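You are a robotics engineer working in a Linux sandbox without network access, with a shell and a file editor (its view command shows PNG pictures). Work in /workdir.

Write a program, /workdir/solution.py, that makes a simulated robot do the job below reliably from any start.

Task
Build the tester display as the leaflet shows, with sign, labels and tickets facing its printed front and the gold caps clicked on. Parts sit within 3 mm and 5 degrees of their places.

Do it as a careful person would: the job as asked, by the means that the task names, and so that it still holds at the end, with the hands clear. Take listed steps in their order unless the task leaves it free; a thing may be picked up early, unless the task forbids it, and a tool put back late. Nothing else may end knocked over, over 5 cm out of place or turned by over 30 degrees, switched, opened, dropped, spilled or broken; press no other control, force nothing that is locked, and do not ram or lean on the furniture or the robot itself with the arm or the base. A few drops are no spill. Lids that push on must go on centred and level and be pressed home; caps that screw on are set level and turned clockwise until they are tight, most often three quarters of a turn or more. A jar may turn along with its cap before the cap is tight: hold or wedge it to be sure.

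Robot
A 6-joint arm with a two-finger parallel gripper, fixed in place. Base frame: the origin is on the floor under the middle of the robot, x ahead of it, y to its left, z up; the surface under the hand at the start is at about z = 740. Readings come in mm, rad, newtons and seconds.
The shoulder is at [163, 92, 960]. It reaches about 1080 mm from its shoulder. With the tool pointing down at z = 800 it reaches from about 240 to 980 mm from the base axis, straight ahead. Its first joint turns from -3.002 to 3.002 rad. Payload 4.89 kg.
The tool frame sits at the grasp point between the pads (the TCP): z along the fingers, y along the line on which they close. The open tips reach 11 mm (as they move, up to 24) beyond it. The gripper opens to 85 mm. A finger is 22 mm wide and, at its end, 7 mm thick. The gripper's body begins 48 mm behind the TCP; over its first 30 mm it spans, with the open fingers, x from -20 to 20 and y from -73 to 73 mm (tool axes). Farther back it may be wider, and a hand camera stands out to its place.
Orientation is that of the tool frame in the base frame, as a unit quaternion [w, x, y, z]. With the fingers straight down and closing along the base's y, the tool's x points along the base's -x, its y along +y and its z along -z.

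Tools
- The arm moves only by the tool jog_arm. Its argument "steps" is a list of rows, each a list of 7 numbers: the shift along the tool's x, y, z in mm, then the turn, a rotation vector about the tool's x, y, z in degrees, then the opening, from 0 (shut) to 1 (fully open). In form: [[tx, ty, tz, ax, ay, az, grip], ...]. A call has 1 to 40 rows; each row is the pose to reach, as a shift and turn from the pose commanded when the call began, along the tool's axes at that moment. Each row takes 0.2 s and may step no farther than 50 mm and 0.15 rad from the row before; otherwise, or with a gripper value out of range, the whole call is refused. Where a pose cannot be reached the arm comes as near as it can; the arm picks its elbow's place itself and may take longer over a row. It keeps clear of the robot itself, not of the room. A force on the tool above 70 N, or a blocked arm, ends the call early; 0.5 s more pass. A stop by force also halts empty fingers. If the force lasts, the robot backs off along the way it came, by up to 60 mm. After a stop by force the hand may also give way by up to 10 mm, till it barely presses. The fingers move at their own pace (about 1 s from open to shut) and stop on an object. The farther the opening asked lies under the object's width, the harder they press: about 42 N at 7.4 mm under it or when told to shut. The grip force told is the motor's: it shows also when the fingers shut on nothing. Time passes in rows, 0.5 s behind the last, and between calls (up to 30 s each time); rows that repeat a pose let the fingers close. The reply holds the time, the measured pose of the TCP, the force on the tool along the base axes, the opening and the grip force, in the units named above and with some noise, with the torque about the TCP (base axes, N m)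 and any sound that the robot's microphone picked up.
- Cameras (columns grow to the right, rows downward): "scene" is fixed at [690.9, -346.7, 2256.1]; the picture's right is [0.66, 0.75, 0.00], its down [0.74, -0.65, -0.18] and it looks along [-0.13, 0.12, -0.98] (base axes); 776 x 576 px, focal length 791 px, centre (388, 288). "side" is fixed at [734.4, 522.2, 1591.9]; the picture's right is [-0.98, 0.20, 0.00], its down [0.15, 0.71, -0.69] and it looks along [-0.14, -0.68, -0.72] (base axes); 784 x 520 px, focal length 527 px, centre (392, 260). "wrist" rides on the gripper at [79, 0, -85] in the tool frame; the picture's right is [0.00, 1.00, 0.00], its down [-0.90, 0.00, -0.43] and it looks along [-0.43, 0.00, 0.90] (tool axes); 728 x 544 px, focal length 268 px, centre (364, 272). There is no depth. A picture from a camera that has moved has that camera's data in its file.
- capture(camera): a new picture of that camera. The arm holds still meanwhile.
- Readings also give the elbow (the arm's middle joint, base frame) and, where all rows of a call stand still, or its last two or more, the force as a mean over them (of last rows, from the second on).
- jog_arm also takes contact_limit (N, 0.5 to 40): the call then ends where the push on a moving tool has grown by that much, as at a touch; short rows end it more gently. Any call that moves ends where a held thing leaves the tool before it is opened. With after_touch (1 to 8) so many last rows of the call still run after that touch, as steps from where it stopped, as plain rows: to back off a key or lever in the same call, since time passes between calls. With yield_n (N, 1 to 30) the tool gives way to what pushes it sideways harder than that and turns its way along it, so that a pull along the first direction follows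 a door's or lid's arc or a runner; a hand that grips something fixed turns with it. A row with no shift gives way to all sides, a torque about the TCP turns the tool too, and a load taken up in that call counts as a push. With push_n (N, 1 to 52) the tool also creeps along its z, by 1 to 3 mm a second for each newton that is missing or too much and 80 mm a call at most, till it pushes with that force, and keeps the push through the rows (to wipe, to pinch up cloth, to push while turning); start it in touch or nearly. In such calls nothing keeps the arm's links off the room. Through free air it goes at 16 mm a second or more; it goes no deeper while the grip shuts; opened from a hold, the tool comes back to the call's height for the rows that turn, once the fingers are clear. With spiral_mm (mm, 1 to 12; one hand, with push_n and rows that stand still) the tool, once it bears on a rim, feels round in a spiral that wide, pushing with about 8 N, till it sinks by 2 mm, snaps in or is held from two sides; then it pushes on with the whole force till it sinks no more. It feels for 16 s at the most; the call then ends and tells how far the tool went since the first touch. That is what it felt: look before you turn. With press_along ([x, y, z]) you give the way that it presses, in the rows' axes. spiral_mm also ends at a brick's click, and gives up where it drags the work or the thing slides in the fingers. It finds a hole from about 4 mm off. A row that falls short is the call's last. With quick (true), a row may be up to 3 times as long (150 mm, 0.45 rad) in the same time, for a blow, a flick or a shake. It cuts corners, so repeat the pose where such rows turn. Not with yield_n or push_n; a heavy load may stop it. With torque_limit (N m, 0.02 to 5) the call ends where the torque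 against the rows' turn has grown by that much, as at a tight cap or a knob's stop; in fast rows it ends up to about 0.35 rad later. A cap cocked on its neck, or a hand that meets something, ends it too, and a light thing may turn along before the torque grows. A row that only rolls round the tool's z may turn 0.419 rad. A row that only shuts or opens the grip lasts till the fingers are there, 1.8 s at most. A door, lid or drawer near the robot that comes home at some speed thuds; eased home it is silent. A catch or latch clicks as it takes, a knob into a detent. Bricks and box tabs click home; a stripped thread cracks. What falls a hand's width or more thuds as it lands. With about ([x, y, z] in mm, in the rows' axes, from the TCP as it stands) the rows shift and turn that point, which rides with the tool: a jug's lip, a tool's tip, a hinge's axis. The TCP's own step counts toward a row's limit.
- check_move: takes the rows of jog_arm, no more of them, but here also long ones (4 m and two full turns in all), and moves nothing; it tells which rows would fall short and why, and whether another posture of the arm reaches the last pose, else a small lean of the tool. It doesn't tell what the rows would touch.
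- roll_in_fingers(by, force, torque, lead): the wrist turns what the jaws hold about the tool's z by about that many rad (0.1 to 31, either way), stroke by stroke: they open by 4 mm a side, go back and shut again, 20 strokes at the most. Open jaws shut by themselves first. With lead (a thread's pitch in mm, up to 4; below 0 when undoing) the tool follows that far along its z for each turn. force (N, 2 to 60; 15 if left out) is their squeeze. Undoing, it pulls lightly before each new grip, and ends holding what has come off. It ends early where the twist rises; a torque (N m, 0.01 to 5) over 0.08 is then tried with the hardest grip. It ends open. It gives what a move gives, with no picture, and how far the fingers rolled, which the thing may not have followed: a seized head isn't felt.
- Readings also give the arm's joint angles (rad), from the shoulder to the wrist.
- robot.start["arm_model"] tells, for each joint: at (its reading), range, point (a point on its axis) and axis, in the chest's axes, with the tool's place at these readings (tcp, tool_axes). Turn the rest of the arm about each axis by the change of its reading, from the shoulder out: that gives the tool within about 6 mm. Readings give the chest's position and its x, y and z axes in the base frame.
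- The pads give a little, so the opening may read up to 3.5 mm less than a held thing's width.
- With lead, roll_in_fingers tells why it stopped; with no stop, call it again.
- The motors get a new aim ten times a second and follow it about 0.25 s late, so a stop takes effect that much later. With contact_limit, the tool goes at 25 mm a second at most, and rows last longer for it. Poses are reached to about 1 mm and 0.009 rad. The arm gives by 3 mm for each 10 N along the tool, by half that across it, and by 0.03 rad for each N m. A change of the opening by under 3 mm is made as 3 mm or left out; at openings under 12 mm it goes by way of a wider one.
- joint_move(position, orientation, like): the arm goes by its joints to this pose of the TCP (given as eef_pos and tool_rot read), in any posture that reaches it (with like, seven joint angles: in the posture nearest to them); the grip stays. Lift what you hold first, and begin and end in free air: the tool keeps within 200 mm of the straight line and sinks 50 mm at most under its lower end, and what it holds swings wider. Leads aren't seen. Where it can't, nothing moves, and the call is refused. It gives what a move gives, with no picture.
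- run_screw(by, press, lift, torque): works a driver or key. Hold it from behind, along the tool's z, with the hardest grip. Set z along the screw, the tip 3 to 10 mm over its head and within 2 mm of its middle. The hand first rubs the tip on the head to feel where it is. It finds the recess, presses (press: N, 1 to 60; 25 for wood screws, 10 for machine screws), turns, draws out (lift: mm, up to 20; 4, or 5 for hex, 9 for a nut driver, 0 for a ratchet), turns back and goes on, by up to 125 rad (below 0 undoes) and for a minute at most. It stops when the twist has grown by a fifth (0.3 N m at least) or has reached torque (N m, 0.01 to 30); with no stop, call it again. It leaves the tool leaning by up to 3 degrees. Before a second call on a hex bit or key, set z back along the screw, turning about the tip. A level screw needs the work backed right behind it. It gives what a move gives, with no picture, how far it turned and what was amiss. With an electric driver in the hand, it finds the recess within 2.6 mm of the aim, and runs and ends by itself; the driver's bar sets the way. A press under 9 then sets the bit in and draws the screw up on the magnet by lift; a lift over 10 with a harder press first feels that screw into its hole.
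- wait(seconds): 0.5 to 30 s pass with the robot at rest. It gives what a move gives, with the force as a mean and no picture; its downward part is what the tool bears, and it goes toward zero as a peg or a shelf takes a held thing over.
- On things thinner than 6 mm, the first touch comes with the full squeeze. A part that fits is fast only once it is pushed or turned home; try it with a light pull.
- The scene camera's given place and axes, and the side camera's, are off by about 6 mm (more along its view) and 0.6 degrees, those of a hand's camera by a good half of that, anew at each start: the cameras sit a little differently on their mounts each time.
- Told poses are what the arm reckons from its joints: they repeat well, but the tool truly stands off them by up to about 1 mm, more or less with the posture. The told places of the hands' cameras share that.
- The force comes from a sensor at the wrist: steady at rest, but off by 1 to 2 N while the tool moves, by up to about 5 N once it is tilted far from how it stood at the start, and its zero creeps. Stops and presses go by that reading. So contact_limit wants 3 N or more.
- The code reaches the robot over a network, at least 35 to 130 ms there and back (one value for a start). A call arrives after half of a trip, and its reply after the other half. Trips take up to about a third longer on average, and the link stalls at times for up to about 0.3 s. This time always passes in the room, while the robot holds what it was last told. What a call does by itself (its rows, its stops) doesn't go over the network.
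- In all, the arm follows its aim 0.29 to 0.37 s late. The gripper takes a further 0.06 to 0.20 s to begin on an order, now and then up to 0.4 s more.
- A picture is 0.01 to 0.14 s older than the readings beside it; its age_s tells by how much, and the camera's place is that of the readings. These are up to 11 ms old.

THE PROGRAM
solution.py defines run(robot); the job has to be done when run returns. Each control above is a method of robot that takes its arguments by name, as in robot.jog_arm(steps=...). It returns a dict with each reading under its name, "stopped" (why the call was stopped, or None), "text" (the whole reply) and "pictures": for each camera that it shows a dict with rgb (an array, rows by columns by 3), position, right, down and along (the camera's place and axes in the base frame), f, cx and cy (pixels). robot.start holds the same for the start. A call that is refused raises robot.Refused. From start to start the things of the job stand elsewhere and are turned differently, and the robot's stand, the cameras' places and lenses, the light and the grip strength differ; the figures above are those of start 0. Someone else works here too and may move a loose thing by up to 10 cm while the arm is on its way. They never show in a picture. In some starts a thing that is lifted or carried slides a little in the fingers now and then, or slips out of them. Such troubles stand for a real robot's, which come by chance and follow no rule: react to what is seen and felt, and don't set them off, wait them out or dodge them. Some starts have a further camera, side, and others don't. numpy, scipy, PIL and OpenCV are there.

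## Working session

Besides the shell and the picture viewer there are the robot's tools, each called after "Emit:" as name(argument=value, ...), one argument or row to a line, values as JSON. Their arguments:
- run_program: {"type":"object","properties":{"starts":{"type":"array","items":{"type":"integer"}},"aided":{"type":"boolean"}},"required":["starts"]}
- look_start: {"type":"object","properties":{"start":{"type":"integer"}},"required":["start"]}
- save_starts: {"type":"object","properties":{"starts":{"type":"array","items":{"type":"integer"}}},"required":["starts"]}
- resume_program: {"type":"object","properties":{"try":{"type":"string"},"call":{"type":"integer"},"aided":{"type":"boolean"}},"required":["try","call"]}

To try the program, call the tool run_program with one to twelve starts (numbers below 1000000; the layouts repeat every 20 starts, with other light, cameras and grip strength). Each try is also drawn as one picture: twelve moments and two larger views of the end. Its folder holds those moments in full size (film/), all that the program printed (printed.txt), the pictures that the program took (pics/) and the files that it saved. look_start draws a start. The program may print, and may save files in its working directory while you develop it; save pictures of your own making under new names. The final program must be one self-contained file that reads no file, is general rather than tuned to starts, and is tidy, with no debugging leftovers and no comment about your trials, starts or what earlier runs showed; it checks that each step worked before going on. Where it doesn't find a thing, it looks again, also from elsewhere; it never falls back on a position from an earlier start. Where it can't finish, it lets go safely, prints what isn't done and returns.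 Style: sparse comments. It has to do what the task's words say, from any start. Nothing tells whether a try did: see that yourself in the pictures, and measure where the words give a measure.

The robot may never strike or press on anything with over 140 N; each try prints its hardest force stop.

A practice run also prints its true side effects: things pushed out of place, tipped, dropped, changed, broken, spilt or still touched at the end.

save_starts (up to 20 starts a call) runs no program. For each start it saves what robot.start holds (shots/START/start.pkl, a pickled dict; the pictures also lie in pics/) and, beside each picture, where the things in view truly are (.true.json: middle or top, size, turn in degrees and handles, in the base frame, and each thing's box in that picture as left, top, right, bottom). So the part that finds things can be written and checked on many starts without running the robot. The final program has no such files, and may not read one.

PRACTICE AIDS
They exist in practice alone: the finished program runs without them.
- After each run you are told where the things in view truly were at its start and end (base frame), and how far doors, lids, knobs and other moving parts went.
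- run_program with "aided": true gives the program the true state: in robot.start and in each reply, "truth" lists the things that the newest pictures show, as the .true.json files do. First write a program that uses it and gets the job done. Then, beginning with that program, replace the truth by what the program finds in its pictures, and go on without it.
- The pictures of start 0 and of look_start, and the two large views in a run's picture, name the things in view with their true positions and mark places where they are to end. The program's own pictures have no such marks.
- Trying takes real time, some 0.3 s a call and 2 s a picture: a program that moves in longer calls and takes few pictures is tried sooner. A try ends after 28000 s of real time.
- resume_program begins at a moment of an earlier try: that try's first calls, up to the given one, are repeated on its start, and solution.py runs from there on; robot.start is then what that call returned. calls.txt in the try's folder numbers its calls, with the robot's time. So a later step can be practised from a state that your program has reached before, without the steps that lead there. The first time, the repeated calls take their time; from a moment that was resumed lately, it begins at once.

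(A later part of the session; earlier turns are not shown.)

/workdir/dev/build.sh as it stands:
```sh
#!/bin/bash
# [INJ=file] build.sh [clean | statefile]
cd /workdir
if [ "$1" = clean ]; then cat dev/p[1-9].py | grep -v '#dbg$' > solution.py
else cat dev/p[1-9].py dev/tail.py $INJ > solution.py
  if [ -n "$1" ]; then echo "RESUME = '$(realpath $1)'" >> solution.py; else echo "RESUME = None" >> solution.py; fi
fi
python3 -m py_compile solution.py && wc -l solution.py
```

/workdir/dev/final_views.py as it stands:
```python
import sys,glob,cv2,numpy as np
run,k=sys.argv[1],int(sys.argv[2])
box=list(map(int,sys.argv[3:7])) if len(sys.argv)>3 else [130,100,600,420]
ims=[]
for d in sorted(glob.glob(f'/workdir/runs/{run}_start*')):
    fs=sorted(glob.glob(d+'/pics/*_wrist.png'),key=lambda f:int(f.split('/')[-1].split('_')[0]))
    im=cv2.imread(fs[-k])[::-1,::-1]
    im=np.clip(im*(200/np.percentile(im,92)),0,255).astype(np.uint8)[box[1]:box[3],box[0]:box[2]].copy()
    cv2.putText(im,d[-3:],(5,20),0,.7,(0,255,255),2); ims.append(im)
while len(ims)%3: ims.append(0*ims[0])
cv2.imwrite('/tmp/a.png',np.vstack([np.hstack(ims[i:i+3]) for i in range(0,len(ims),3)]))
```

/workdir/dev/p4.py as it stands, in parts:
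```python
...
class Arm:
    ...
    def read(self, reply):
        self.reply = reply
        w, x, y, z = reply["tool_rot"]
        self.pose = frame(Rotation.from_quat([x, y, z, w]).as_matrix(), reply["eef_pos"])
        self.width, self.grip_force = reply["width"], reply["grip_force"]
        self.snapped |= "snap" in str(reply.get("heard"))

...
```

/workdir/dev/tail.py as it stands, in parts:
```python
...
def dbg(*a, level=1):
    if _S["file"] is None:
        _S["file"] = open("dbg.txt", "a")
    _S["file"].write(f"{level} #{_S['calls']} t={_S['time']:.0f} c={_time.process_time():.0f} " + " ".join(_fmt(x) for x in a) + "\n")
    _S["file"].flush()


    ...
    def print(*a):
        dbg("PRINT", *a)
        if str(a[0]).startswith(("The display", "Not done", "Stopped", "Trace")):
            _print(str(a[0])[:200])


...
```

Emit:
run_program(
  starts=[161,1127,298,289,1025,1059,1128,1067,1141,1109,1058,1179],
)

```text
start 161: the program ran to its end; ended at 1011 s after 577 calls; force stops 0; side effects: none; picture: runs/053_start161/film.png
truly, at the start (base frame, mm): shelf support middle [822.0, 107.0, 796.0], turned -135.0 degrees; grooved post middle [889.0, 40.0, 862.0], turned -135.0 degrees; shelf support middle [779.0, 65.0, 796.0], turned -135.0 degrees; grooved post middle [846.0, -2.0, 862.0], turned -135.0 degrees; display shelf middle [532.0, -161.0, 758.0], turned -134.0 degrees; header sign middle [908.0, -113.0, 797.0], turned -135.0 degrees; pink tester middle [454.0, -557.0, 793.0], turned -127.0 degrees; teal tester middle [527.0, -466.0, 793.0], turned -61.0 degrees; orange tester middle [408.0, -603.0, 793.0], turned -120.0 degrees; purple tester middle [500.0, -511.0, 793.0], turned -141.0 degrees; green cream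 pot middle [389.0, -499.0, 767.0], turned -149.0 degrees; green name ticket middle [302.0, -363.0, 767.0], turned -135.0 degrees; blue cream pot middle [551.0, -555.0, 763.0], turned 62.0 degrees; blue name ticket middle [249.0, -416.0, 767.0], turned -135.0 degrees; brown cream pot middle [447.0, -420.0, 767.0], turned -64.0 degrees; brown name ticket middle [355.0, -310.0, 767.0], turned -135.0 degrees
truly, at the end (base frame, mm): shelf support middle [751.0, -214.0, 800.0], turned -135.0 degrees; grooved post middle [626.0, -408.0, 866.0], turned 45.0 degrees; shelf support middle [584.0, -380.0, 800.0], turned -135.0 degrees; grooved post middle [779.0, -256.0, 866.0], turned -135.0 degrees; display shelf middle [667.0, -298.0, 832.0], turned -135.0 degrees; header sign middle [703.0, -333.0, 951.0], turned -135.0 degrees; pink tester middle [726.0, -240.0, 873.0], turned -134.0 degrees; teal tester middle [686.0, -279.0, 873.0], turned -136.0 degrees; orange tester middle [648.0, -317.0, 873.0], turned -135.0 degrees; purple tester middle [610.0, -355.0, 873.0], turned -135.0 degrees; green cream pot middle [691.0, -186.0, 785.0], turned -135.0 degrees; green name ticket middle [665.0, -159.0, 781.0], turned -134.0 degrees; blue cream pot middle [646.0, -230.0, 785.0], turned -135.0 degrees; blue name ticket middle [620.0, -205.0, 781.0], turned -134.0 degrees; brown cream pot middle [601.0, -276.0, 785.0], turned -135.0 degrees; brown name ticket middle [575.0, -250.0, 781.0], turned -134.0 degrees
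The display is built.

start 1127: the program ran to its end; ended at 964 s after 550 calls; force stops 0; side effects: none; picture: runs/053_start1127/film.png
truly, at the start (base frame, mm): shelf support middle [822.0, 107.0, 796.0], turned -135.0 degrees; grooved post middle [889.0, 40.0, 862.0], turned -135.0 degrees; shelf support middle [779.0, 65.0, 796.0], turned -135.0 degrees; grooved post middle [846.0, -2.0, 862.0], turned -135.0 degrees; display shelf middle [467.0, -172.0, 758.0], turned -129.0 degrees; header sign middle [908.0, -113.0, 797.0], turned -135.0 degrees; pink tester middle [454.0, -557.0, 793.0], turned -127.0 degrees; teal tester middle [525.0, -468.0, 793.0], turned 140.0 degrees; orange tester middle [408.0, -603.0, 793.0], turned -120.0 degrees; purple tester middle [500.0, -511.0, 793.0], turned -141.0 degrees; green cream pot middle [399.0, -501.0, 767.0], turned 81.0 degrees; green name ticket middle [302.0, -363.0, 767.0], turned -135.0 degrees; blue cream pot middle [486.0, -426.0, 767.0], turned -67.0 degrees; blue name ticket middle [249.0, -416.0, 767.0], turned -135.0 degrees; brown cream pot middle [339.0, -422.0, 767.0], turned -93.0 degrees; brown name ticket middle [355.0, -310.0, 767.0], turned -135.0 degrees
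truly, at the end (base frame, mm): shelf support middle [751.0, -213.0, 800.0], turned -135.0 degrees; grooved post middle [779.0, -257.0, 866.0], turned -135.0 degrees; shelf support middle [584.0, -381.0, 800.0], turned -135.0 degrees; grooved post middle [627.0, -408.0, 866.0], turned 45.0 degrees; display shelf middle [668.0, -297.0, 832.0], turned -135.0 degrees; header sign middle [703.0, -333.0, 951.0], turned -135.0 degrees; pink tester middle [725.0, -240.0, 873.0], turned -135.0 degrees; teal tester middle [686.0, -278.0, 873.0], turned -136.0 degrees; orange tester middle [648.0, -316.0, 873.0], turned -134.0 degrees; purple tester middle [611.0, -355.0, 873.0], turned -135.0 degrees; green cream pot middle [691.0, -186.0, 785.0], turned -136.0 degrees; green name ticket middle [665.0, -160.0, 781.0], turned -134.0 degrees; blue cream pot middle [647.0, -232.0, 785.0], turned -135.0 degrees; blue name ticket middle [620.0, -204.0, 781.0], turned -134.0 degrees; brown cream pot middle [601.0, -277.0, 785.0], turned -134.0 degrees; brown name ticket middle [575.0, -249.0, 781.0], turned -134.0 degrees
The display is built.

start 298: the program ran to its end; ended at 913 s after 545 calls; force stops 0; side effects: none; picture: runs/053_start298/film.png
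truly, at the start (base frame, mm): shelf support middle [892.0, -34.0, 796.0], turned -135.0 degrees; grooved post middle [960.0, -101.0, 862.0], turned -135.0 degrees; shelf support middle [850.0, -76.0, 796.0], turned -135.0 degrees; grooved post middle [917.0, -144.0, 862.0], turned -135.0 degrees; display shelf middle [602.0, -303.0, 758.0], turned -133.0 degrees; header sign middle [979.0, -255.0, 797.0], turned -135.0 degrees; pink tester middle [525.0, -699.0, 793.0], turned -127.0 degrees; teal tester middle [617.0, -607.0, 793.0], turned -147.0 degrees; orange tester middle [479.0, -745.0, 793.0], turned -120.0 degrees; purple tester middle [571.0, -653.0, 793.0], turned -141.0 degrees; green cream pot middle [349.0, -587.0, 767.0], turned -65.0 degrees; green name ticket middle [373.0, -504.0, 767.0], turned -135.0 degrees; blue cream pot middle [565.0, -559.0, 767.0], turned -17.0 degrees; blue name ticket middle [320.0, -557.0, 767.0], turned -135.0 degrees; brown cream pot middle [457.0, -672.0, 767.0], turned -114.0 degrees; brown name ticket middle [426.0, -451.0, 767.0], turned -135.0 degrees
truly, at the end (base frame, mm): shelf support middle [822.0, -355.0, 800.0], turned -135.0 degrees; grooved post middle [850.0, -398.0, 866.0], turned -135.0 degrees; shelf support middle [655.0, -522.0, 800.0], turned -135.0 degrees; grooved post middle [698.0, -550.0, 866.0], turned 45.0 degrees; display shelf middle [739.0, -439.0, 832.0], turned -135.0 degrees; header sign middle [774.0, -473.0, 951.0], turned -135.0 degrees; pink tester middle [797.0, -381.0, 873.0], turned -135.0 degrees; teal tester middle [758.0, -419.0, 873.0], turned -135.0 degrees; orange tester middle [720.0, -458.0, 873.0], turned -135.0 degrees; purple tester middle [682.0, -496.0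, 873.0], turned -135.0 degrees; green cream pot middle [762.0, -326.0, 785.0], turned -136.0 degrees; green name ticket middle [736.0, -300.0, 781.0], turned -134.0 degrees; blue cream pot middle [716.0, -371.0, 785.0], turned -135.0 degrees; blue name ticket middle [691.0, -346.0, 781.0], turned -134.0 degrees; brown cream pot middle [672.0, -417.0, 785.0], turned -135.0 degrees; brown name ticket middle [646.0, -391.0, 781.0], turned -134.0 degrees
The display is built.

start 289: the program ran to its end; ended at 1146 s after 658 calls; force stops 0; side effects: none; picture: runs/053_start289/film.png
truly, at the start (base frame, mm): shelf support middle [963.0, 107.0, 796.0], turned -135.0 degrees; grooved post middle [1030.0, 40.0, 862.0], turned -135.0 degrees; shelf support middle [921.0, 65.0, 796.0], turned -135.0 degrees; grooved post middle [988.0, -2.0, 862.0], turned -135.0 degrees; display shelf middle [706.0, -152.0, 758.0], turned 53.0 degrees; header sign middle [1050.0, -113.0, 797.0], turned -135.0 degrees; pink tester middle [579.0, -547.0, 793.0], turned 122.0 degrees; teal tester middle [687.0, -465.0, 793.0], turned -147.0 degrees; orange tester middle [549.0, -603.0, 793.0], turned -120.0 degrees; purple tester middle [641.0, -511.0, 793.0], turned -141.0 degrees; green cream pot middle [471.0, -420.0, 767.0], turned 153.0 degrees; green name ticket middle [443.0, -363.0, 767.0], turned -135.0 degrees; blue cream pot middle [600.0, -368.0, 767.0], turned -45.0 degrees; blue name ticket middle [390.0, -416.0, 767.0], turned -135.0 degrees; brown cream pot middle [582.0, -446.0, 767.0], turned 178.0 degrees; brown name ticket middle [496.0, -310.0, 767.0], turned -135.0 degrees
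truly, at the end (base frame, mm): shelf support middle [892.0, -213.0, 800.0], turned -135.0 degrees; grooved post middle [768.0, -408.0, 866.0], turned 45.0 degrees; shelf support middle [725.0, -380.0, 800.0], turned -135.0 degrees; grooved post middle [920.0, -256.0, 866.0], turned -135.0 degrees; display shelf middle [808.0, -297.0, 832.0], turned 45.0 degrees; header sign middle [844.0, -333.0, 951.0], turned -135.0 degrees; pink tester middle [865.0, -239.0, 873.0], turned -134.0 degrees; teal tester middle [827.0, -278.0, 873.0], turned -136.0 degrees; orange tester middle [789.0, -316.0, 873.0], turned -136.0 degrees; purple tester middle [751.0, -354.0, 873.0], turned -135.0 degrees; green cream pot middle [832.0, -185.0, 785.0], turned -135.0 degrees; green name ticket middle [807.0, -159.0, 781.0], turned -134.0 degrees; blue cream pot middle [788.0, -232.0, 785.0], turned -135.0 degrees; blue name ticket middle [761.0, -205.0, 781.0], turned -134.0 degrees; brown cream pot middle [743.0, -276.0, 785.0], turned -135.0 degrees; brown name ticket middle [716.0, -250.0, 781.0], turned -134.0 degrees
The display is built.

start 1025: the program ran to its end; ended at 906 s after 530 calls; force stops 0; side effects: none; picture: runs/053_start1025/film.png
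truly, at the start (base frame, mm): shelf support middle [822.0, -34.0, 796.0], turned -135.0 degrees; grooved post middle [889.0, -101.0, 862.0], turned -135.0 degrees; shelf support middle [779.0, -76.0, 796.0], turned -135.0 degrees; grooved post middle [846.0, -144.0, 862.0], turned -135.0 degrees; display shelf middle [532.0, -303.0, 758.0], turned -133.0 degrees; header sign middle [908.0, -255.0, 797.0], turned -135.0 degrees; pink tester middle [454.0, -699.0, 793.0], turned -127.0 degrees; teal tester middle [558.0, -617.0, 793.0], turned -64.0 degrees; orange tester middle [408.0, -745.0, 793.0], turned -120.0 degrees; purple tester middle [500.0, -653.0, 793.0], turned -141.0 degrees; green cream pot middle [362.0, -656.0, 767.0], turned -128.0 degrees; green name ticket middle [302.0, -504.0, 767.0], turned -135.0 degrees; blue cream pot middle [434.0, -501.0, 767.0], turned -141.0 degrees; blue name ticket middle [249.0, -557.0, 767.0], turned -135.0 degrees; brown cream pot middle [429.0, -623.0, 767.0], turned -85.0 degrees; brown name ticket middle [355.0, -451.0, 767.0], turned -135.0 degrees
truly, at the end (base frame, mm): shelf support middle [584.0, -522.0, 800.0], turned -135.0 degrees; grooved post middle [627.0, -550.0, 866.0], turned 45.0 degrees; shelf support middle [751.0, -355.0, 800.0], turned -135.0 degrees; grooved post middle [779.0, -398.0, 866.0], turned -135.0 degrees; display shelf middle [667.0, -439.0, 832.0], turned -135.0 degrees; header sign middle [703.0, -474.0, 951.0], turned -135.0 degrees; pink tester middle [725.0, -382.0, 873.0], turned -135.0 degrees; teal tester middle [687.0, -420.0, 873.0], turned -137.0 degrees; orange tester middle [647.0, -458.0, 873.0], turned -135.0 degrees; purple tester middle [610.0, -497.0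, 873.0], turned -136.0 degrees; green cream pot middle [691.0, -326.0, 785.0], turned -136.0 degrees; green name ticket middle [666.0, -300.0, 781.0], turned -134.0 degrees; blue cream pot middle [646.0, -372.0, 785.0], turned -135.0 degrees; blue name ticket middle [620.0, -346.0, 781.0], turned -134.0 degrees; brown cream pot middle [601.0, -417.0, 785.0], turned -135.0 degrees; brown name ticket middle [575.0, -391.0, 781.0], turned -134.0 degrees
The display is built.

start 1059: the program ran to its end; ended at 1283 s after 685 calls; force stops 0; side effects: none; picture: runs/053_start1059/film.png
truly, at the start (base frame, mm): shelf support middle [857.0, 143.0, 796.0], turned -135.0 degrees; grooved post middle [924.0, 75.0, 862.0], turned -135.0 degrees; shelf support middle [815.0, 100.0, 796.0], turned -135.0 degrees; grooved post middle [882.0, 33.0, 862.0], turned -135.0 degrees; display shelf middle [554.0, -168.0, 758.0], turned 44.0 degrees; header sign middle [943.0, -78.0, 797.0], turned -135.0 degrees; pink tester middle [504.0, -520.0, 793.0], turned 98.0 degrees; teal tester middle [581.0, -430.0, 793.0], turned -147.0 degrees; orange tester middle [448.0, -554.0, 793.0], turned 173.0 degrees; purple tester middle [535.0, -476.0, 793.0], turned -141.0 degrees; green cream pot middle [462.0, -428.0, 767.0], turned -142.0 degrees; green name ticket middle [337.0, -327.0, 767.0], turned -135.0 degrees; blue cream pot middle [367.0, -520.0, 767.0], turned 37.0 degrees; blue name ticket middle [284.0, -380.0, 767.0], turned -135.0 degrees; brown cream pot middle [394.0, -344.0, 767.0], turned 52.0 degrees; brown name ticket middle [390.0, -274.0, 767.0], turned -135.0 degrees
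truly, at the end (base frame, mm): shelf support middle [787.0, -178.0, 800.0], turned -135.0 degrees; grooved post middle [662.0, -373.0, 866.0], turned 45.0 degrees; shelf support middle [619.0, -345.0, 800.0], turned -135.0 degrees; grooved post middle [814.0, -221.0, 866.0], turned -135.0 degrees; display shelf middle [704.0, -262.0, 832.0], turned 45.0 degrees; header sign middle [738.0, -297.0, 951.0], turned -135.0 degrees; pink tester middle [760.0, -205.0, 873.0], turned -135.0 degrees; teal tester middle [722.0, -243.0, 873.0], turned -135.0 degrees; orange tester middle [685.0, -282.0, 873.0], turned -136.0 degrees; purple tester middle [647.0, -320.0, 873.0], turned -137.0 degrees; green cream pot middle [727.0, -150.0, 785.0], turned -136.0 degrees; green name ticket middle [701.0, -124.0, 781.0], turned -134.0 degrees; blue cream pot middle [682.0, -195.0, 785.0], turned -135.0 degrees; blue name ticket middle [655.0, -169.0, 781.0], turned -134.0 degrees; brown cream pot middle [637.0, -240.0, 785.0], turned -134.0 degrees; brown name ticket middle [610.0, -214.0, 781.0], turned -134.0 degrees
The display is built.

start 1128: the program ran to its end; ended at 1187 s after 675 calls; force stops 0; side effects: none; picture: runs/053_start1128/film.png
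truly, at the start (base frame, mm): shelf support middle [963.0, 107.0, 796.0], turned -135.0 degrees; grooved post middle [1030.0, 40.0, 862.0], turned -135.0 degrees; shelf support middle [921.0, 65.0, 796.0], turned -135.0 degrees; grooved post middle [988.0, -2.0, 862.0], turned -135.0 degrees; display shelf middle [661.0, -190.0, 758.0], turned -144.0 degrees; header sign middle [1049.0, -114.0, 797.0], turned -135.0 degrees; pink tester middle [595.0, -557.0, 793.0], turned -127.0 degrees; teal tester middle [687.0, -465.0, 793.0], turned -147.0 degrees; orange tester middle [534.0, -602.0, 793.0], turned -154.0 degrees; purple tester middle [641.0, -511.0, 793.0], turned -141.0 degrees; green cream pot middle [470.0, -424.0, 767.0], turned -124.0 degrees; green name ticket middle [443.0, -363.0, 767.0], turned -135.0 degrees; blue cream pot middle [410.0, -478.0, 767.0], turned -104.0 degrees; blue name ticket middle [390.0, -416.0, 767.0], turned -135.0 degrees; brown cream pot middle [579.0, -421.0, 767.0], turned -33.0 degrees; brown name ticket middle [496.0, -310.0, 767.0], turned -135.0 degrees
truly, at the end (base frame, mm): shelf support middle [892.0, -214.0, 800.0], turned -135.0 degrees; grooved post middle [768.0, -408.0, 866.0], turned 44.0 degrees; shelf support middle [725.0, -380.0, 800.0], turned -135.0 degrees; grooved post middle [920.0, -256.0, 866.0], turned -135.0 degrees; display shelf middle [809.0, -297.0, 832.0], turned -135.0 degrees; header sign middle [843.0, -333.0, 951.0], turned -135.0 degrees; pink tester middle [867.0, -241.0, 873.0], turned -134.0 degrees; teal tester middle [828.0, -277.0, 873.0], turned -132.0 degrees; orange tester middle [790.0, -316.0, 873.0], turned -135.0 degrees; purple tester middle [752.0, -354.0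, 873.0], turned -136.0 degrees; green cream pot middle [833.0, -186.0, 785.0], turned -136.0 degrees; green name ticket middle [806.0, -160.0, 781.0], turned -134.0 degrees; blue cream pot middle [787.0, -230.0, 785.0], turned -135.0 degrees; blue name ticket middle [762.0, -204.0, 781.0], turned -134.0 degrees; brown cream pot middle [742.0, -275.0, 785.0], turned -136.0 degrees; brown name ticket middle [716.0, -250.0, 781.0], turned -134.0 degrees
The display is built.

start 1067: the program ran to its end; ended at 1139 s after 622 calls; force stops 0; side effects: none; picture: runs/053_start1067/film.png
truly, at the start (base frame, mm): shelf support middle [822.0, 107.0, 796.0], turned -135.0 degrees; grooved post middle [889.0, 40.0, 862.0], turned -135.0 degrees; shelf support middle [779.0, 65.0, 796.0], turned -135.0 degrees; grooved post middle [846.0, -2.0, 862.0], turned -135.0 degrees; display shelf middle [467.0, -172.0, 758.0], turned -129.0 degrees; header sign middle [908.0, -113.0, 797.0], turned -135.0 degrees; pink tester middle [454.0, -557.0, 793.0], turned -127.0 degrees; teal tester middle [525.0, -468.0, 793.0], turned 140.0 degrees; orange tester middle [408.0, -603.0, 793.0], turned -120.0 degrees; purple tester middle [500.0, -511.0, 793.0], turned -141.0 degrees; green cream pot middle [399.0, -501.0, 767.0], turned 81.0 degrees; green name ticket middle [302.0, -363.0, 767.0], turned -135.0 degrees; blue cream pot middle [486.0, -426.0, 767.0], turned -67.0 degrees; blue name ticket middle [249.0, -416.0, 767.0], turned -135.0 degrees; brown cream pot middle [339.0, -422.0, 767.0], turned -93.0 degrees; brown name ticket middle [355.0, -310.0, 767.0], turned -135.0 degrees
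truly, at the end (base frame, mm): shelf support middle [751.0, -213.0, 800.0], turned -135.0 degrees; grooved post middle [779.0, -256.0, 866.0], turned -134.0 degrees; shelf support middle [585.0, -381.0, 800.0], turned -135.0 degrees; grooved post middle [627.0, -408.0, 866.0], turned 45.0 degrees; display shelf middle [668.0, -297.0, 832.0], turned -135.0 degrees; header sign middle [704.0, -332.0, 951.0], turned -135.0 degrees; pink tester middle [726.0, -240.0, 873.0], turned -135.0 degrees; teal tester middle [688.0, -279.0, 873.0], turned -134.0 degrees; orange tester middle [650.0, -317.0, 873.0], turned -133.0 degrees; purple tester middle [612.0, -355.0, 873.0], turned -134.0 degrees; green cream pot middle [693.0, -185.0, 785.0], turned -137.0 degrees; green name ticket middle [665.0, -159.0, 781.0], turned -134.0 degrees; blue cream pot middle [645.0, -230.0, 785.0], turned -135.0 degrees; blue name ticket middle [620.0, -204.0, 781.0], turned -134.0 degrees; brown cream pot middle [600.0, -275.0, 785.0], turned -135.0 degrees; brown name ticket middle [575.0, -250.0, 781.0], turned -134.0 degrees
The display is built.

start 1141: the program ran to its end; ended at 963 s after 524 calls; force stops 0; side effects: none; picture: runs/053_start1141/film.png
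truly, at the start (base frame, mm): shelf support middle [822.0, 107.0, 796.0], turned -135.0 degrees; grooved post middle [889.0, 40.0, 862.0], turned -135.0 degrees; shelf support middle [779.0, 65.0, 796.0], turned -135.0 degrees; grooved post middle [846.0, -2.0, 862.0], turned -135.0 degrees; display shelf middle [532.0, -161.0, 758.0], turned -134.0 degrees; header sign middle [908.0, -113.0, 797.0], turned -135.0 degrees; pink tester middle [454.0, -557.0, 793.0], turned -127.0 degrees; teal tester middle [527.0, -466.0, 793.0], turned -61.0 degrees; orange tester middle [408.0, -603.0, 793.0], turned -120.0 degrees; purple tester middle [500.0, -511.0, 793.0], turned -141.0 degrees; green cream pot middle [389.0, -499.0, 767.0], turned -149.0 degrees; green name ticket middle [302.0, -363.0, 767.0], turned -135.0 degrees; blue cream pot middle [551.0, -555.0, 763.0], turned 62.0 degrees; blue name ticket middle [249.0, -416.0, 767.0], turned -135.0 degrees; brown cream pot middle [447.0, -420.0, 767.0], turned -64.0 degrees; brown name ticket middle [355.0, -310.0, 767.0], turned -135.0 degrees
truly, at the end (base frame, mm): shelf support middle [751.0, -213.0, 800.0], turned -135.0 degrees; grooved post middle [779.0, -256.0, 866.0], turned -135.0 degrees; shelf support middle [584.0, -380.0, 800.0], turned -135.0 degrees; grooved post middle [627.0, -408.0, 866.0], turned 45.0 degrees; display shelf middle [668.0, -297.0, 832.0], turned -135.0 degrees; header sign middle [703.0, -332.0, 951.0], turned -135.0 degrees; pink tester middle [725.0, -240.0, 873.0], turned -136.0 degrees; teal tester middle [687.0, -278.0, 873.0], turned -135.0 degrees; orange tester middle [649.0, -317.0, 873.0], turned -134.0 degrees; purple tester middle [611.0, -354.0, 873.0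], turned -135.0 degrees; green cream pot middle [691.0, -186.0, 785.0], turned -135.0 degrees; green name ticket middle [666.0, -159.0, 781.0], turned -134.0 degrees; blue cream pot middle [646.0, -230.0, 785.0], turned -135.0 degrees; blue name ticket middle [620.0, -205.0, 781.0], turned -134.0 degrees; brown cream pot middle [600.0, -276.0, 785.0], turned -135.0 degrees; brown name ticket middle [575.0, -249.0, 781.0], turned -134.0 degrees
The display is built.

start 1109: the program ran to its end; ended at 871 s after 516 calls; force stops 0; side effects: none; picture: runs/053_start1109/film.png
truly, at the start (base frame, mm): shelf support middle [963.0, 107.0, 796.0], turned -135.0 degrees; grooved post middle [1030.0, 40.0, 862.0], turned -135.0 degrees; shelf support middle [921.0, 65.0, 796.0], turned -135.0 degrees; grooved post middle [988.0, -2.0, 862.0], turned -135.0 degrees; display shelf middle [706.0, -152.0, 758.0], turned 53.0 degrees; header sign middle [1050.0, -113.0, 797.0], turned -135.0 degrees; pink tester middle [579.0, -547.0, 793.0], turned 122.0 degrees; teal tester middle [687.0, -465.0, 793.0], turned -147.0 degrees; orange tester middle [549.0, -603.0, 793.0], turned -120.0 degrees; purple tester middle [641.0, -511.0, 793.0], turned -141.0 degrees; green cream pot middle [471.0, -420.0, 767.0], turned 153.0 degrees; green name ticket middle [443.0, -363.0, 767.0], turned -135.0 degrees; blue cream pot middle [600.0, -368.0, 767.0], turned -45.0 degrees; blue name ticket middle [390.0, -416.0, 767.0], turned -135.0 degrees; brown cream pot middle [582.0, -446.0, 767.0], turned 178.0 degrees; brown name ticket middle [496.0, -310.0, 767.0], turned -135.0 degrees
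truly, at the end (base frame, mm): shelf support middle [892.0, -214.0, 800.0], turned -135.0 degrees; grooved post middle [768.0, -408.0, 866.0], turned 45.0 degrees; shelf support middle [726.0, -380.0, 800.0], turned -135.0 degrees; grooved post middle [920.0, -256.0, 866.0], turned -135.0 degrees; display shelf middle [809.0, -297.0, 832.0], turned 45.0 degrees; header sign middle [844.0, -332.0, 951.0], turned -135.0 degrees; pink tester middle [867.0, -241.0, 873.0], turned -134.0 degrees; teal tester middle [829.0, -278.0, 873.0], turned -136.0 degrees; orange tester middle [791.0, -316.0, 873.0], turned -136.0 degrees; purple tester middle [752.0, -355.0, 873.0], turned -136.0 degrees; green cream pot middle [834.0, -185.0, 785.0], turned -136.0 degrees; green name ticket middle [807.0, -159.0, 781.0], turned -134.0 degrees; blue cream pot middle [788.0, -231.0, 785.0], turned -135.0 degrees; blue name ticket middle [761.0, -204.0, 781.0], turned -134.0 degrees; brown cream pot middle [743.0, -275.0, 785.0], turned -135.0 degrees; brown name ticket middle [716.0, -250.0, 781.0], turned -134.0 degrees
The display is built.

start 1058: the program ran to its end; ended at 1195 s after 653 calls; force stops 0; side effects: none; picture: runs/053_start1058/film.png
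truly, at the start (base frame, mm): shelf support middle [892.0, -34.0, 796.0], turned -135.0 degrees; grooved post middle [960.0, -101.0, 862.0], turned -135.0 degrees; shelf support middle [850.0, -76.0, 796.0], turned -135.0 degrees; grooved post middle [917.0, -144.0, 862.0], turned -135.0 degrees; display shelf middle [602.0, -303.0, 758.0], turned -133.0 degrees; header sign middle [979.0, -255.0, 797.0], turned -135.0 degrees; pink tester middle [525.0, -699.0, 793.0], turned -127.0 degrees; teal tester middle [617.0, -607.0, 793.0], turned -147.0 degrees; orange tester middle [479.0, -745.0, 793.0], turned -120.0 degrees; purple tester middle [571.0, -653.0, 793.0], turned -141.0 degrees; green cream pot middle [349.0, -587.0, 767.0], turned -65.0 degrees; green name ticket middle [373.0, -504.0, 767.0], turned -135.0 degrees; blue cream pot middle [565.0, -559.0, 767.0], turned -17.0 degrees; blue name ticket middle [320.0, -557.0, 767.0], turned -135.0 degrees; brown cream pot middle [457.0, -672.0, 767.0], turned -114.0 degrees; brown name ticket middle [426.0, -451.0, 767.0], turned -135.0 degrees
truly, at the end (base frame, mm): shelf support middle [822.0, -355.0, 800.0], turned -135.0 degrees; grooved post middle [850.0, -398.0, 866.0], turned -135.0 degrees; shelf support middle [655.0, -522.0, 800.0], turned -135.0 degrees; grooved post middle [698.0, -550.0, 866.0], turned 45.0 degrees; display shelf middle [739.0, -439.0, 832.0], turned -135.0 degrees; header sign middle [774.0, -473.0, 951.0], turned -135.0 degrees; pink tester middle [796.0, -381.0, 873.0], turned -134.0 degrees; teal tester middle [757.0, -419.0, 873.0], turned -133.0 degrees; orange tester middle [719.0, -458.0, 873.0], turned -136.0 degrees; purple tester middle [681.0, -496.0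, 873.0], turned -136.0 degrees; green cream pot middle [762.0, -326.0, 785.0], turned -136.0 degrees; green name ticket middle [736.0, -300.0, 781.0], turned -134.0 degrees; blue cream pot middle [718.0, -372.0, 785.0], turned -135.0 degrees; blue name ticket middle [691.0, -346.0, 781.0], turned -134.0 degrees; brown cream pot middle [671.0, -417.0, 785.0], turned -135.0 degrees; brown name ticket middle [645.0, -391.0, 781.0], turned -134.0 degrees
The display is built.

start 1179: the program ran to its end; ended at 1197 s after 629 calls; force stops 0; side effects: none; picture: runs/053_start1179/film.png
truly, at the start (base frame, mm): shelf support middle [857.0, 143.0, 796.0], turned -135.0 degrees; grooved post middle [924.0, 75.0, 862.0], turned -135.0 degrees; shelf support middle [815.0, 100.0, 796.0], turned -135.0 degrees; grooved post middle [882.0, 33.0, 862.0], turned -135.0 degrees; display shelf middle [554.0, -168.0, 758.0], turned 44.0 degrees; header sign middle [943.0, -78.0, 797.0], turned -135.0 degrees; pink tester middle [504.0, -520.0, 793.0], turned 98.0 degrees; teal tester middle [581.0, -430.0, 793.0], turned -147.0 degrees; orange tester middle [448.0, -554.0, 793.0], turned 173.0 degrees; purple tester middle [535.0, -476.0, 793.0], turned -141.0 degrees; green cream pot middle [462.0, -428.0, 767.0], turned -142.0 degrees; green name ticket middle [337.0, -327.0, 767.0], turned -135.0 degrees; blue cream pot middle [367.0, -520.0, 767.0], turned 37.0 degrees; blue name ticket middle [284.0, -380.0, 767.0], turned -135.0 degrees; brown cream pot middle [394.0, -344.0, 767.0], turned 52.0 degrees; brown name ticket middle [390.0, -274.0, 767.0], turned -135.0 degrees
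truly, at the end (base frame, mm): shelf support middle [786.0, -179.0, 800.0], turned -135.0 degrees; grooved post middle [662.0, -373.0, 866.0], turned 45.0 degrees; shelf support middle [620.0, -345.0, 800.0], turned -135.0 degrees; grooved post middle [814.0, -221.0, 866.0], turned -135.0 degrees; display shelf middle [703.0, -262.0, 832.0], turned 45.0 degrees; header sign middle [739.0, -297.0, 951.0], turned -135.0 degrees; pink tester middle [762.0, -205.0, 873.0], turned -135.0 degrees; teal tester middle [722.0, -244.0, 873.0], turned -136.0 degrees; orange tester middle [685.0, -281.0, 873.0], turned -134.0 degrees; purple tester middle [646.0, -319.0, 873.0], turned -135.0 degrees; green cream pot middle [727.0, -150.0, 785.0], turned -135.0 degrees; green name ticket middle [701.0, -124.0, 781.0], turned -134.0 degrees; blue cream pot middle [682.0, -195.0, 785.0], turned -135.0 degrees; blue name ticket middle [656.0, -169.0, 781.0], turned -134.0 degrees; brown cream pot middle [637.0, -241.0, 785.0], turned -135.0 degrees; brown name ticket middle [610.0, -215.0, 781.0], turned -134.0 degrees
The display is built.
```

```bash
cd /workdir; export OMP_NUM_THREADS=1 OPENBLAS_NUM_THREADS=1; dev/build.sh clean; for d in runs/053_*; do echo "== $d"; grep -E "PRINT|UNSEEN" $d/dbg.txt | cut -c1-130 | head -12; done; python3 dev/final_views.py 053 4 130 170 600 470
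```

```text
2437 solution.py
== runs/053_start1025
1 #163 t=344 c=80 PRINT The right cap hasn't clicked.
1 #530 t=906 c=118 PRINT The display is built.
== runs/053_start1058
1 #73 t=170 c=73 PRINT At the right post: a move stopped (stopped in row 14: the held thing left the tool; the c.
1 #316 t=614 c=131 PRINT At the teal tester: a move stopped (stopped in row 7: the held thing left the tool; the co.
1 #429 t=817 c=159 PRINT At the blue pot: the blue pot isn't where it was.
1 #512 t=966 c=184 PRINT At the steel cup: a move stopped (stopped in row 6: the held thing left the tool; the co.
1 #653 t=1195 c=221 PRINT The display is built.
== runs/053_start1059
1 #35 t=119 c=72 PRINT At the left post: the right support isn't where it was.
1 #126 t=268 c=81 PRINT At the sign: a move stopped (stopped in row 5: the held thing left the tool; the co.
1 #166 t=391 c=134 PRINT At the sign: a move stopped (stopped in row 12: the held thing left the tool; the c.
1 #279 t=640 c=188 PRINT The right cap hasn't clicked.
1 #685 t=1283 c=241 PRINT The display is built.
== runs/053_start1067
1 #143 t=312 c=66 PRINT At the sign: the sign doesn't go in.
1 #622 t=1139 c=158 PRINT The display is built.
== runs/053_start1109
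1 #183 t=365 c=79 PRINT The right cap hasn't clicked.
1 #516 t=871 c=112 PRINT The display is built.
== runs/053_start1127
1 #115 t=267 c=73 PRINT At the left cap: the left cap isn't where it was.
1 #550 t=964 c=126 PRINT The display is built.
== runs/053_start1128
1 #254 t=449 c=86 PRINT At the pink tester: a move stopped (stopped in row 6: the held thing left the tool; the co.
1 #384 t=705 c=128 PRINT At the purple tester: the brown pot isn't where it was.
1 #504 t=891 c=146 PRINT At the steel cup: a move stopped (stopped in row 13: the held thing left the tool; the c.
1 #675 t=1187 c=196 PRINT The display is built.
== runs/053_start1141
1 #150 t=332 c=77 PRINT The right cap hasn't clicked.
1 #524 t=963 c=142 PRINT The display is built.
== runs/053_start1179
1 #139 t=296 c=68 PRINT The left cap hasn't clicked.
1 #315 t=588 c=82 PRINT At the purple tester: a move stopped (stopped in row 8: the held thing left the tool; the co.
1 #490 t=950 c=139 PRINT At the steel cup: the steel cup isn't where it was.
1 #629 t=1197 c=179 PRINT The display is built.
== runs/053_start161
1 #227 t=425 c=77 PRINT At the pink tester: the brown pot isn't where it was.
1 #483 t=856 c=134 PRINT At the blue ticket: a move stopped (stopped in row 5: the held thing left the tool; the co.
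1 #577 t=1011 c=158 PRINT The display is built.
== runs/053_start289
1 #144 t=300 c=76 PRINT The left cap hasn't clicked.
1 #178 t=356 c=78 PRINT The right cap hasn't clicked.
1 #242 t=458 c=81 PRINT At the shelf: the shelf isn't where it was.
1 #367 t=680 c=120 PRINT The teal tester doesn't face the front.
1 #425 t=767 c=124 PRINT At the purple tester: the purple tester isn't in the fingers as it should be.
1 #658 t=1146 c=169 PRINT The display is built.
== runs/053_start298
1 #158 t=327 c=82 PRINT The right cap hasn't clicked.
1 #371 t=654 c=102 PRINT At the brown pot: the brown pot isn't where it was.
1 #545 t=913 c=129 PRINT The display is built.
```

View /tmp/a.png

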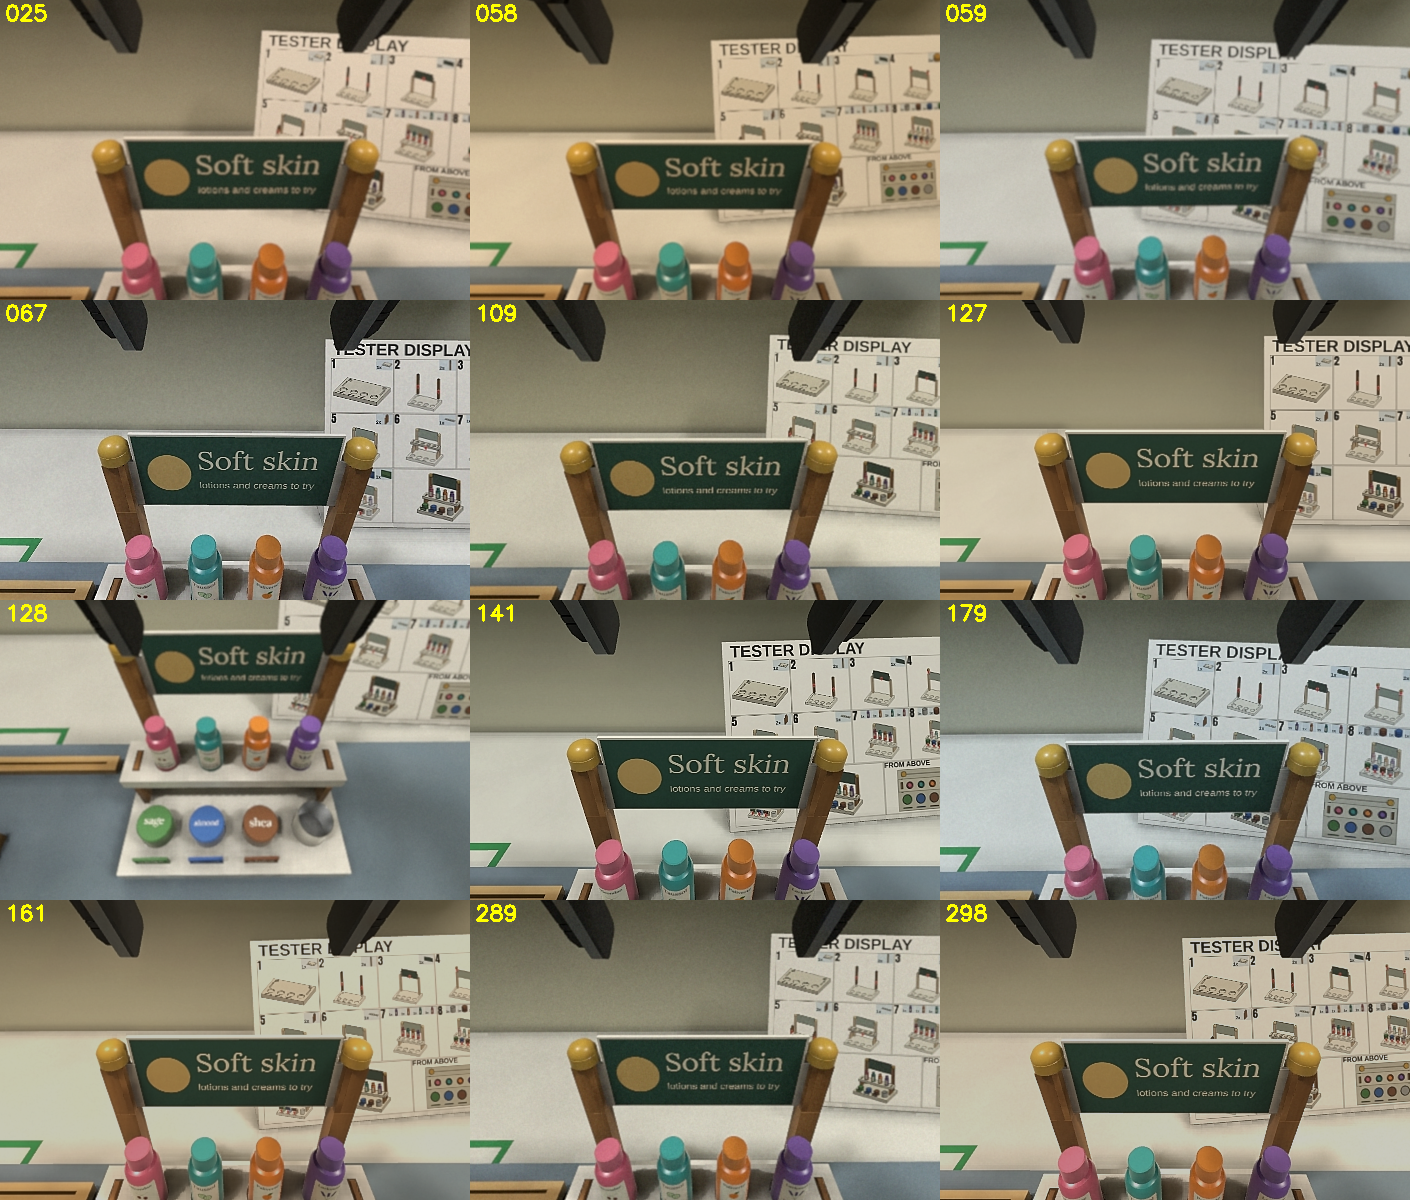

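```bash
cd /workdir; awk '{n=substr($2,2)+0} n>=92 && n<=205' runs/053_start1067/dbg.txt | grep -E "^1" | cut -c1-170 | head -70
```

```text
1 #93 t=221 c=65 gripped 3.10 [0.30 -0.60 0.60] [ 0.16  0.36 -0.11 -0.18 -0.08  0.19]
1 #96 t=227 c=65 in hand [ 0.06  0.45 -0.02 -0.28 -0.02  0.24] [0.89 0.84 0.86 0.46 0.36 0.33 0.65] 2.70
1 #101 t=237 c=65 sign entry False 61.92 [1.20 -1.10 0.20] -0.13
1 #102 t=238 c=65 sign entry False 62.12 [0.10 -0.80 -0.50] -0.04
1 #103 t=241 c=65 sign entry False 51.42 [0.90 0.10 0.30] -0.23
1 #106 t=252 c=65 sign stands -0.28 [0.80 -0.60 1.30] [0.03 0.14 0.02]
1 #106 t=252 c=65 plan sign width 3 slants 0.00 0.00 yaw 90.00 goal None [ -6. 137. 158.   0.  -0.   0.] 1.00
1 #113 t=259 c=65 regripped [-0.6   0.06 -0.   -0.16 -0.    0.32] 0.87 2.70
1 #116 t=263 c=66 in hand [-0.14  0.05 -0.01 -0.   -0.26  0.14] [0.98 0.92 0.89 0.48 0.36 0.25 0.73] 2.70
1 #116 t=263 c=66 host left post [-0.    0.01 -0.02  0.16  0.14 -0.23] 0.96
1 #116 t=263 c=66 host right post [ 0.02 -0.02 -0.11 -0.23 -0.15 -0.05] 0.93
1 #121 t=273 c=66 sign entry False 61.72 [0.50 -0.70 0.50] -0.11
1 #122 t=274 c=66 sign entry False 61.72 [0.30 -0.90 -1.00] -0.11
1 #123 t=277 c=66 sign entry False 50.99 [0.70 -0.50 0.40] -0.16
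1 #124 t=278 c=66 sign entry False 45.39 [0.40 0.00 0.40] -0.16
1 #127 t=289 c=66 sign stands 0.03 [0.80 -0.60 1.30] [0.03 0.10 0.04]
1 #127 t=289 c=66 plan sign width 3 slants 0.00 0.00 yaw 89.93 goal None [ -6. 136. 158.   0.  -0.  -0.] 1.00
1 #134 t=296 c=66 regripped [-1.53 -0.    0.02  0.01 -0.05  0.28] 0.95 2.70
1 #137 t=300 c=66 in hand [ 0.05  0.1   0.   -0.02 -0.    0.17] [0.94 0.84 0.88 0.79 0.38 0.25 0.67] 2.70
1 #137 t=300 c=66 host left post [-0.   -0.01 -0.02  0.12  0.1  -0.27] 0.98
1 #137 t=300 c=66 host right post [ 0.01 -0.02 -0.08 -0.23 -0.15 -0.32] 0.97
1 #142 t=310 c=66 sign entry False 61.58 [0.60 -0.50 0.40] -0.16
1 #143 t=312 c=66 TROUBLE the sign doesn't go in
1 #143 t=312 c=66 PRINT At the sign: the sign doesn't go in.
1 #144 t=314 c=66 plan sign width 3 slants 0.10 0.10 yaw 89.35 goal None [-307.  125.    4.   -0.   -0.   -0.] 1.00
1 #146 t=318 c=67 in hand [-0.08 -0.05 -0.02 -0.06 -0.14 -0.02] [0.94 0.91 0.88 0.81 0.28 0.28 0.69] 2.70
1 #153 t=327 c=67 descent [-0.00 -0.00] 11.72 [-0.30 -0.70 1.20] None
1 #158 t=332 c=67 descent [-0.20 0.41] 14.00 [0.30 -0.40 0.80] None
1 #162 t=337 c=67 descent [0.60 -0.24] 1.10 [0.10 -0.60 1.10] None
1 #162 t=337 c=67 set down 0.81
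1 #179 t=364 c=83 located sign [-306.06  125.19    3.95    4.68    0.     -0.11] 0.85
1 #179 t=364 c=92 blobs [[1.13 [-318.  174.   18.]] [0.05 [-444. -154.   29.]] [0.01 [-290. -160.    3.]] [0.01 [ 351. -161.    6.]]]
1 #189 t=413 c=121 searched sign [-305.41  121.77   47.91] 5.23 0.94
1 #190 t=442 c=121 plan sign width 3 slants 5.23 0.00 yaw 89.90 goal 0 [ -6. 136. 158.   0.   0.  -0.] 1.42
1 #195 t=451 c=121 hover [-0.02 -0.64  0.23 -0.27 -0.   -0.02] 0.91
1 #202 t=460 c=121 gripped 3.10 [0.70 -0.70 0.50] [-0.21 -0.13  0.38 -0.14 -0.08  0.2 ]
1 #205 t=467 c=122 in hand [ -0.01   0.31 -14.76  -0.18  -0.16   0.23] [0.42 0.36 0.69 0.83 0.81 0.43 0.54] 2.70
```

```bash
cd /workdir; python3 - <<'E'
import glob,re
for run in ('022','023','026','028','031','053'):
    for d in sorted(glob.glob(f'runs/{run}_*')):
        try: L=open(d+'/dbg.txt').read().splitlines()
        except: continue
        out=[]
        for l in L:
            if 'sign entry' in l:
                t=l.split()
                out.append(('S' if 'True' in l else '')+t[-1])
            elif 'sign down' in l: out.append('|down '+l.split()[6]+'|')
            elif 'sign stands' in l: out.append('/')
        print(d[5:],' '.join(out)[:150])
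E
```

```text
022_start200 -0.01 0.02 -0.11 -0.08 |down -1.70|
022_start201 0.09 0.12 -0.04 -0.03 |down -0.17|
022_start202 -0.07 -0.04 -0.09 -0.03 |down 0.08|
022_start203 -0.01 0.04 -0.04 -0.01 |down -0.93|
022_start204 -0.11 0.08 -0.14 -0.13 |down 0.35|
022_start205 -0.11 -0.05 -0.07 0.00 |down -2.12|
022_start206 0.03 -0.00 0.04 -0.12 |down -0.62|
022_start207 -0.06 0.04 0.01 0.02 |down 0.04|
022_start208 -0.11 -0.04 -0.07 -0.06 |down -1.10|
022_start209 -0.13 -0.06 -0.10 -0.13 |down -0.49|
022_start210 -0.08 -0.02 -0.08 -0.03 |down 0.19|
022_start211 0.05 0.08 0.05 0.10 |down -0.47|
023_start212 0.02 0.02 -0.08 -0.11 |down -0.70|
023_start213 -0.08 -0.02 -0.12 -0.06 |down 2.76|
023_start214 0.04 0.08 0.01 0.01 |down 0.25|
023_start215 -0.04 0.06 -0.01 -0.03 |down -0.62|
023_start216 0.08 0.06 0.02 -0.01 |down -0.75|
023_start217 0.06 0.11 -0.08 0.04 |down -0.78|
023_start218 -0.05 -0.02 -0.10 -0.10 |down -0.13|
023_start219 / 0.02 0.09 0.05 -0.02 |down 0.25|
023_start220 / -0.11 0.01 -0.01 -0.09 |down 0.31|
023_start221 / -0.18 / -0.03 -0.09 -0.21 / -0.08 -0.07 -0.03 -0.13 |down 0.20|
023_start224 -0.13 -0.07 -0.16 -0.10 |down 0.13|
023_start228 0.06 0.12 0.02 -0.03 |down -1.55|
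026_start240 -0.21 / 0.18 / 0.06 0.08 -0.07 -0.04 |down 0.09|
026_start241 -0.03 0.03 -0.03 -0.02 |down 0.22|
026_start242 -0.04 -0.01 -0.07 -0.11 |down -0.22|
026_start243 -0.09 0.04 -0.08 -0.16 |down -1.27|
026_start244 -0.10 -0.03 -0.13 -0.12 |down -0.53|
026_start245 -0.19 / -0.13 -0.05 -0.13 -0.17 / 0.02 -0.03 -0.03 -0.01 |down -0.12|
026_start246 0.05 0.06 -0.05 -0.04 |down -0.69|
026_start247 -0.04 -0.01 -0.08 -0.07 |down 0.14|
026_start248 -0.01 0.03 -0.06 -0.09 |down 1.48|
026_start249 -0.00 0.04 -0.11 -0.06 |down -0.30|
026_start250 0.00 0.04 0.00 -0.09 |down -0.67|
026_start251 
028_start252 -0.06 -0.05 -0.07 -0.08 |down -1.02|
028_start253 / -0.06 -0.01 -0.10 -0.01 |down 0.01|
028_start254 0.01 0.11 -0.01 0.04 |down -0.48|
028_start255 -0.06 0.06 -0.01 -0.07 |down -0.95|
028_start256 0.03 0.06 -0.03 -0.00 |down 0.18|
028_start257 / -0.01 0.07 -0.05 0.01 |down 0.35|
028_start258 -0.04 -0.00 -0.04 -0.06 |down -0.03|
028_start259 0.01 0.06 -0.04 -0.02 |down -0.41|
028_start260 0.05 -0.01 -0.11 -0.01 |down -0.62|
028_start261 0.06 0.03 0.03 0.06 |down 0.10|
028_start262 0.02 0.05 -0.04 -0.05 |down -1.36|
028_start263 -0.10 0.11 -0.11 -0.06 |down -0.40|
031_start276 -0.03 0.13 0.06 0.00 |down -0.70|
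031_start277 -0.10 -0.05 -0.10 -0.09 |down 3.13|
031_start278 0.07 0.04 -0.01 0.04 |down -1.46|
031_start279 0.02 0.01 -0.06 -0.01 |down -0.10|
031_start280 0.04 0.02 -0.01 -0.08 |down -3.49|
031_start281 -0.04 -0.01 -0.07 -0.06 |down -1.28|
031_start282 -0.05 -0.03 -0.04 -0.02 |down -0.39|
031_start283 0.03 0.08 0.01 -0.04 |down 0.02|
031_start284 -0.02 -0.03 -0.08 -0.01 |down 0.20|
031_start285 -0.04 0.06 -0.04 -0.09 |down -0.75|
031_start286 0.02 -0.02 -0.12 -0.12 |down -0.67|
031_start287 0.01 0.08 -0.04 -0.06 |down -0.68|
053_start1025 -0.01 -0.09 0.08 -0.05 |down -0.73|
053_start1058 0.03 0.18 / 0.01 0.01 0.08 0.01 |down -0.70|
053_start1059 / 0.08 0.06 0.04 0.09 |down -0.34|
053_start1067 -0.13 -0.04 -0.23 / -0.11 -0.11 -0.16 -0.16 / -0.16 / -0.02 0.05 -0.02 0.04 |down -0.09|
053_start1109 -0.07 -0.01 -0.16 -0.17 / -0.09 -0.04 -0.09 -0.08 |down 0.32|
053_start1127 -0.05 -0.08 -0.07 -0.07 |down -0.48|
053_start1128 -0.01 0.03 -0.03 -0.04 |down -2.02|
053_start1141 0.00 -0.02 -0.04 0.01 |down -0.24|
053_start1179 -0.01 0.02 0.01 -0.02 |down -0.23|
053_start161 0.04 0.07 -0.02 -0.07 |down -0.30|
053_start289 / -0.04 0.06 -0.06 -0.03 |down -0.11|
053_start298 -0.05 -0.01 0.06 0.02 |down -0.55|
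```

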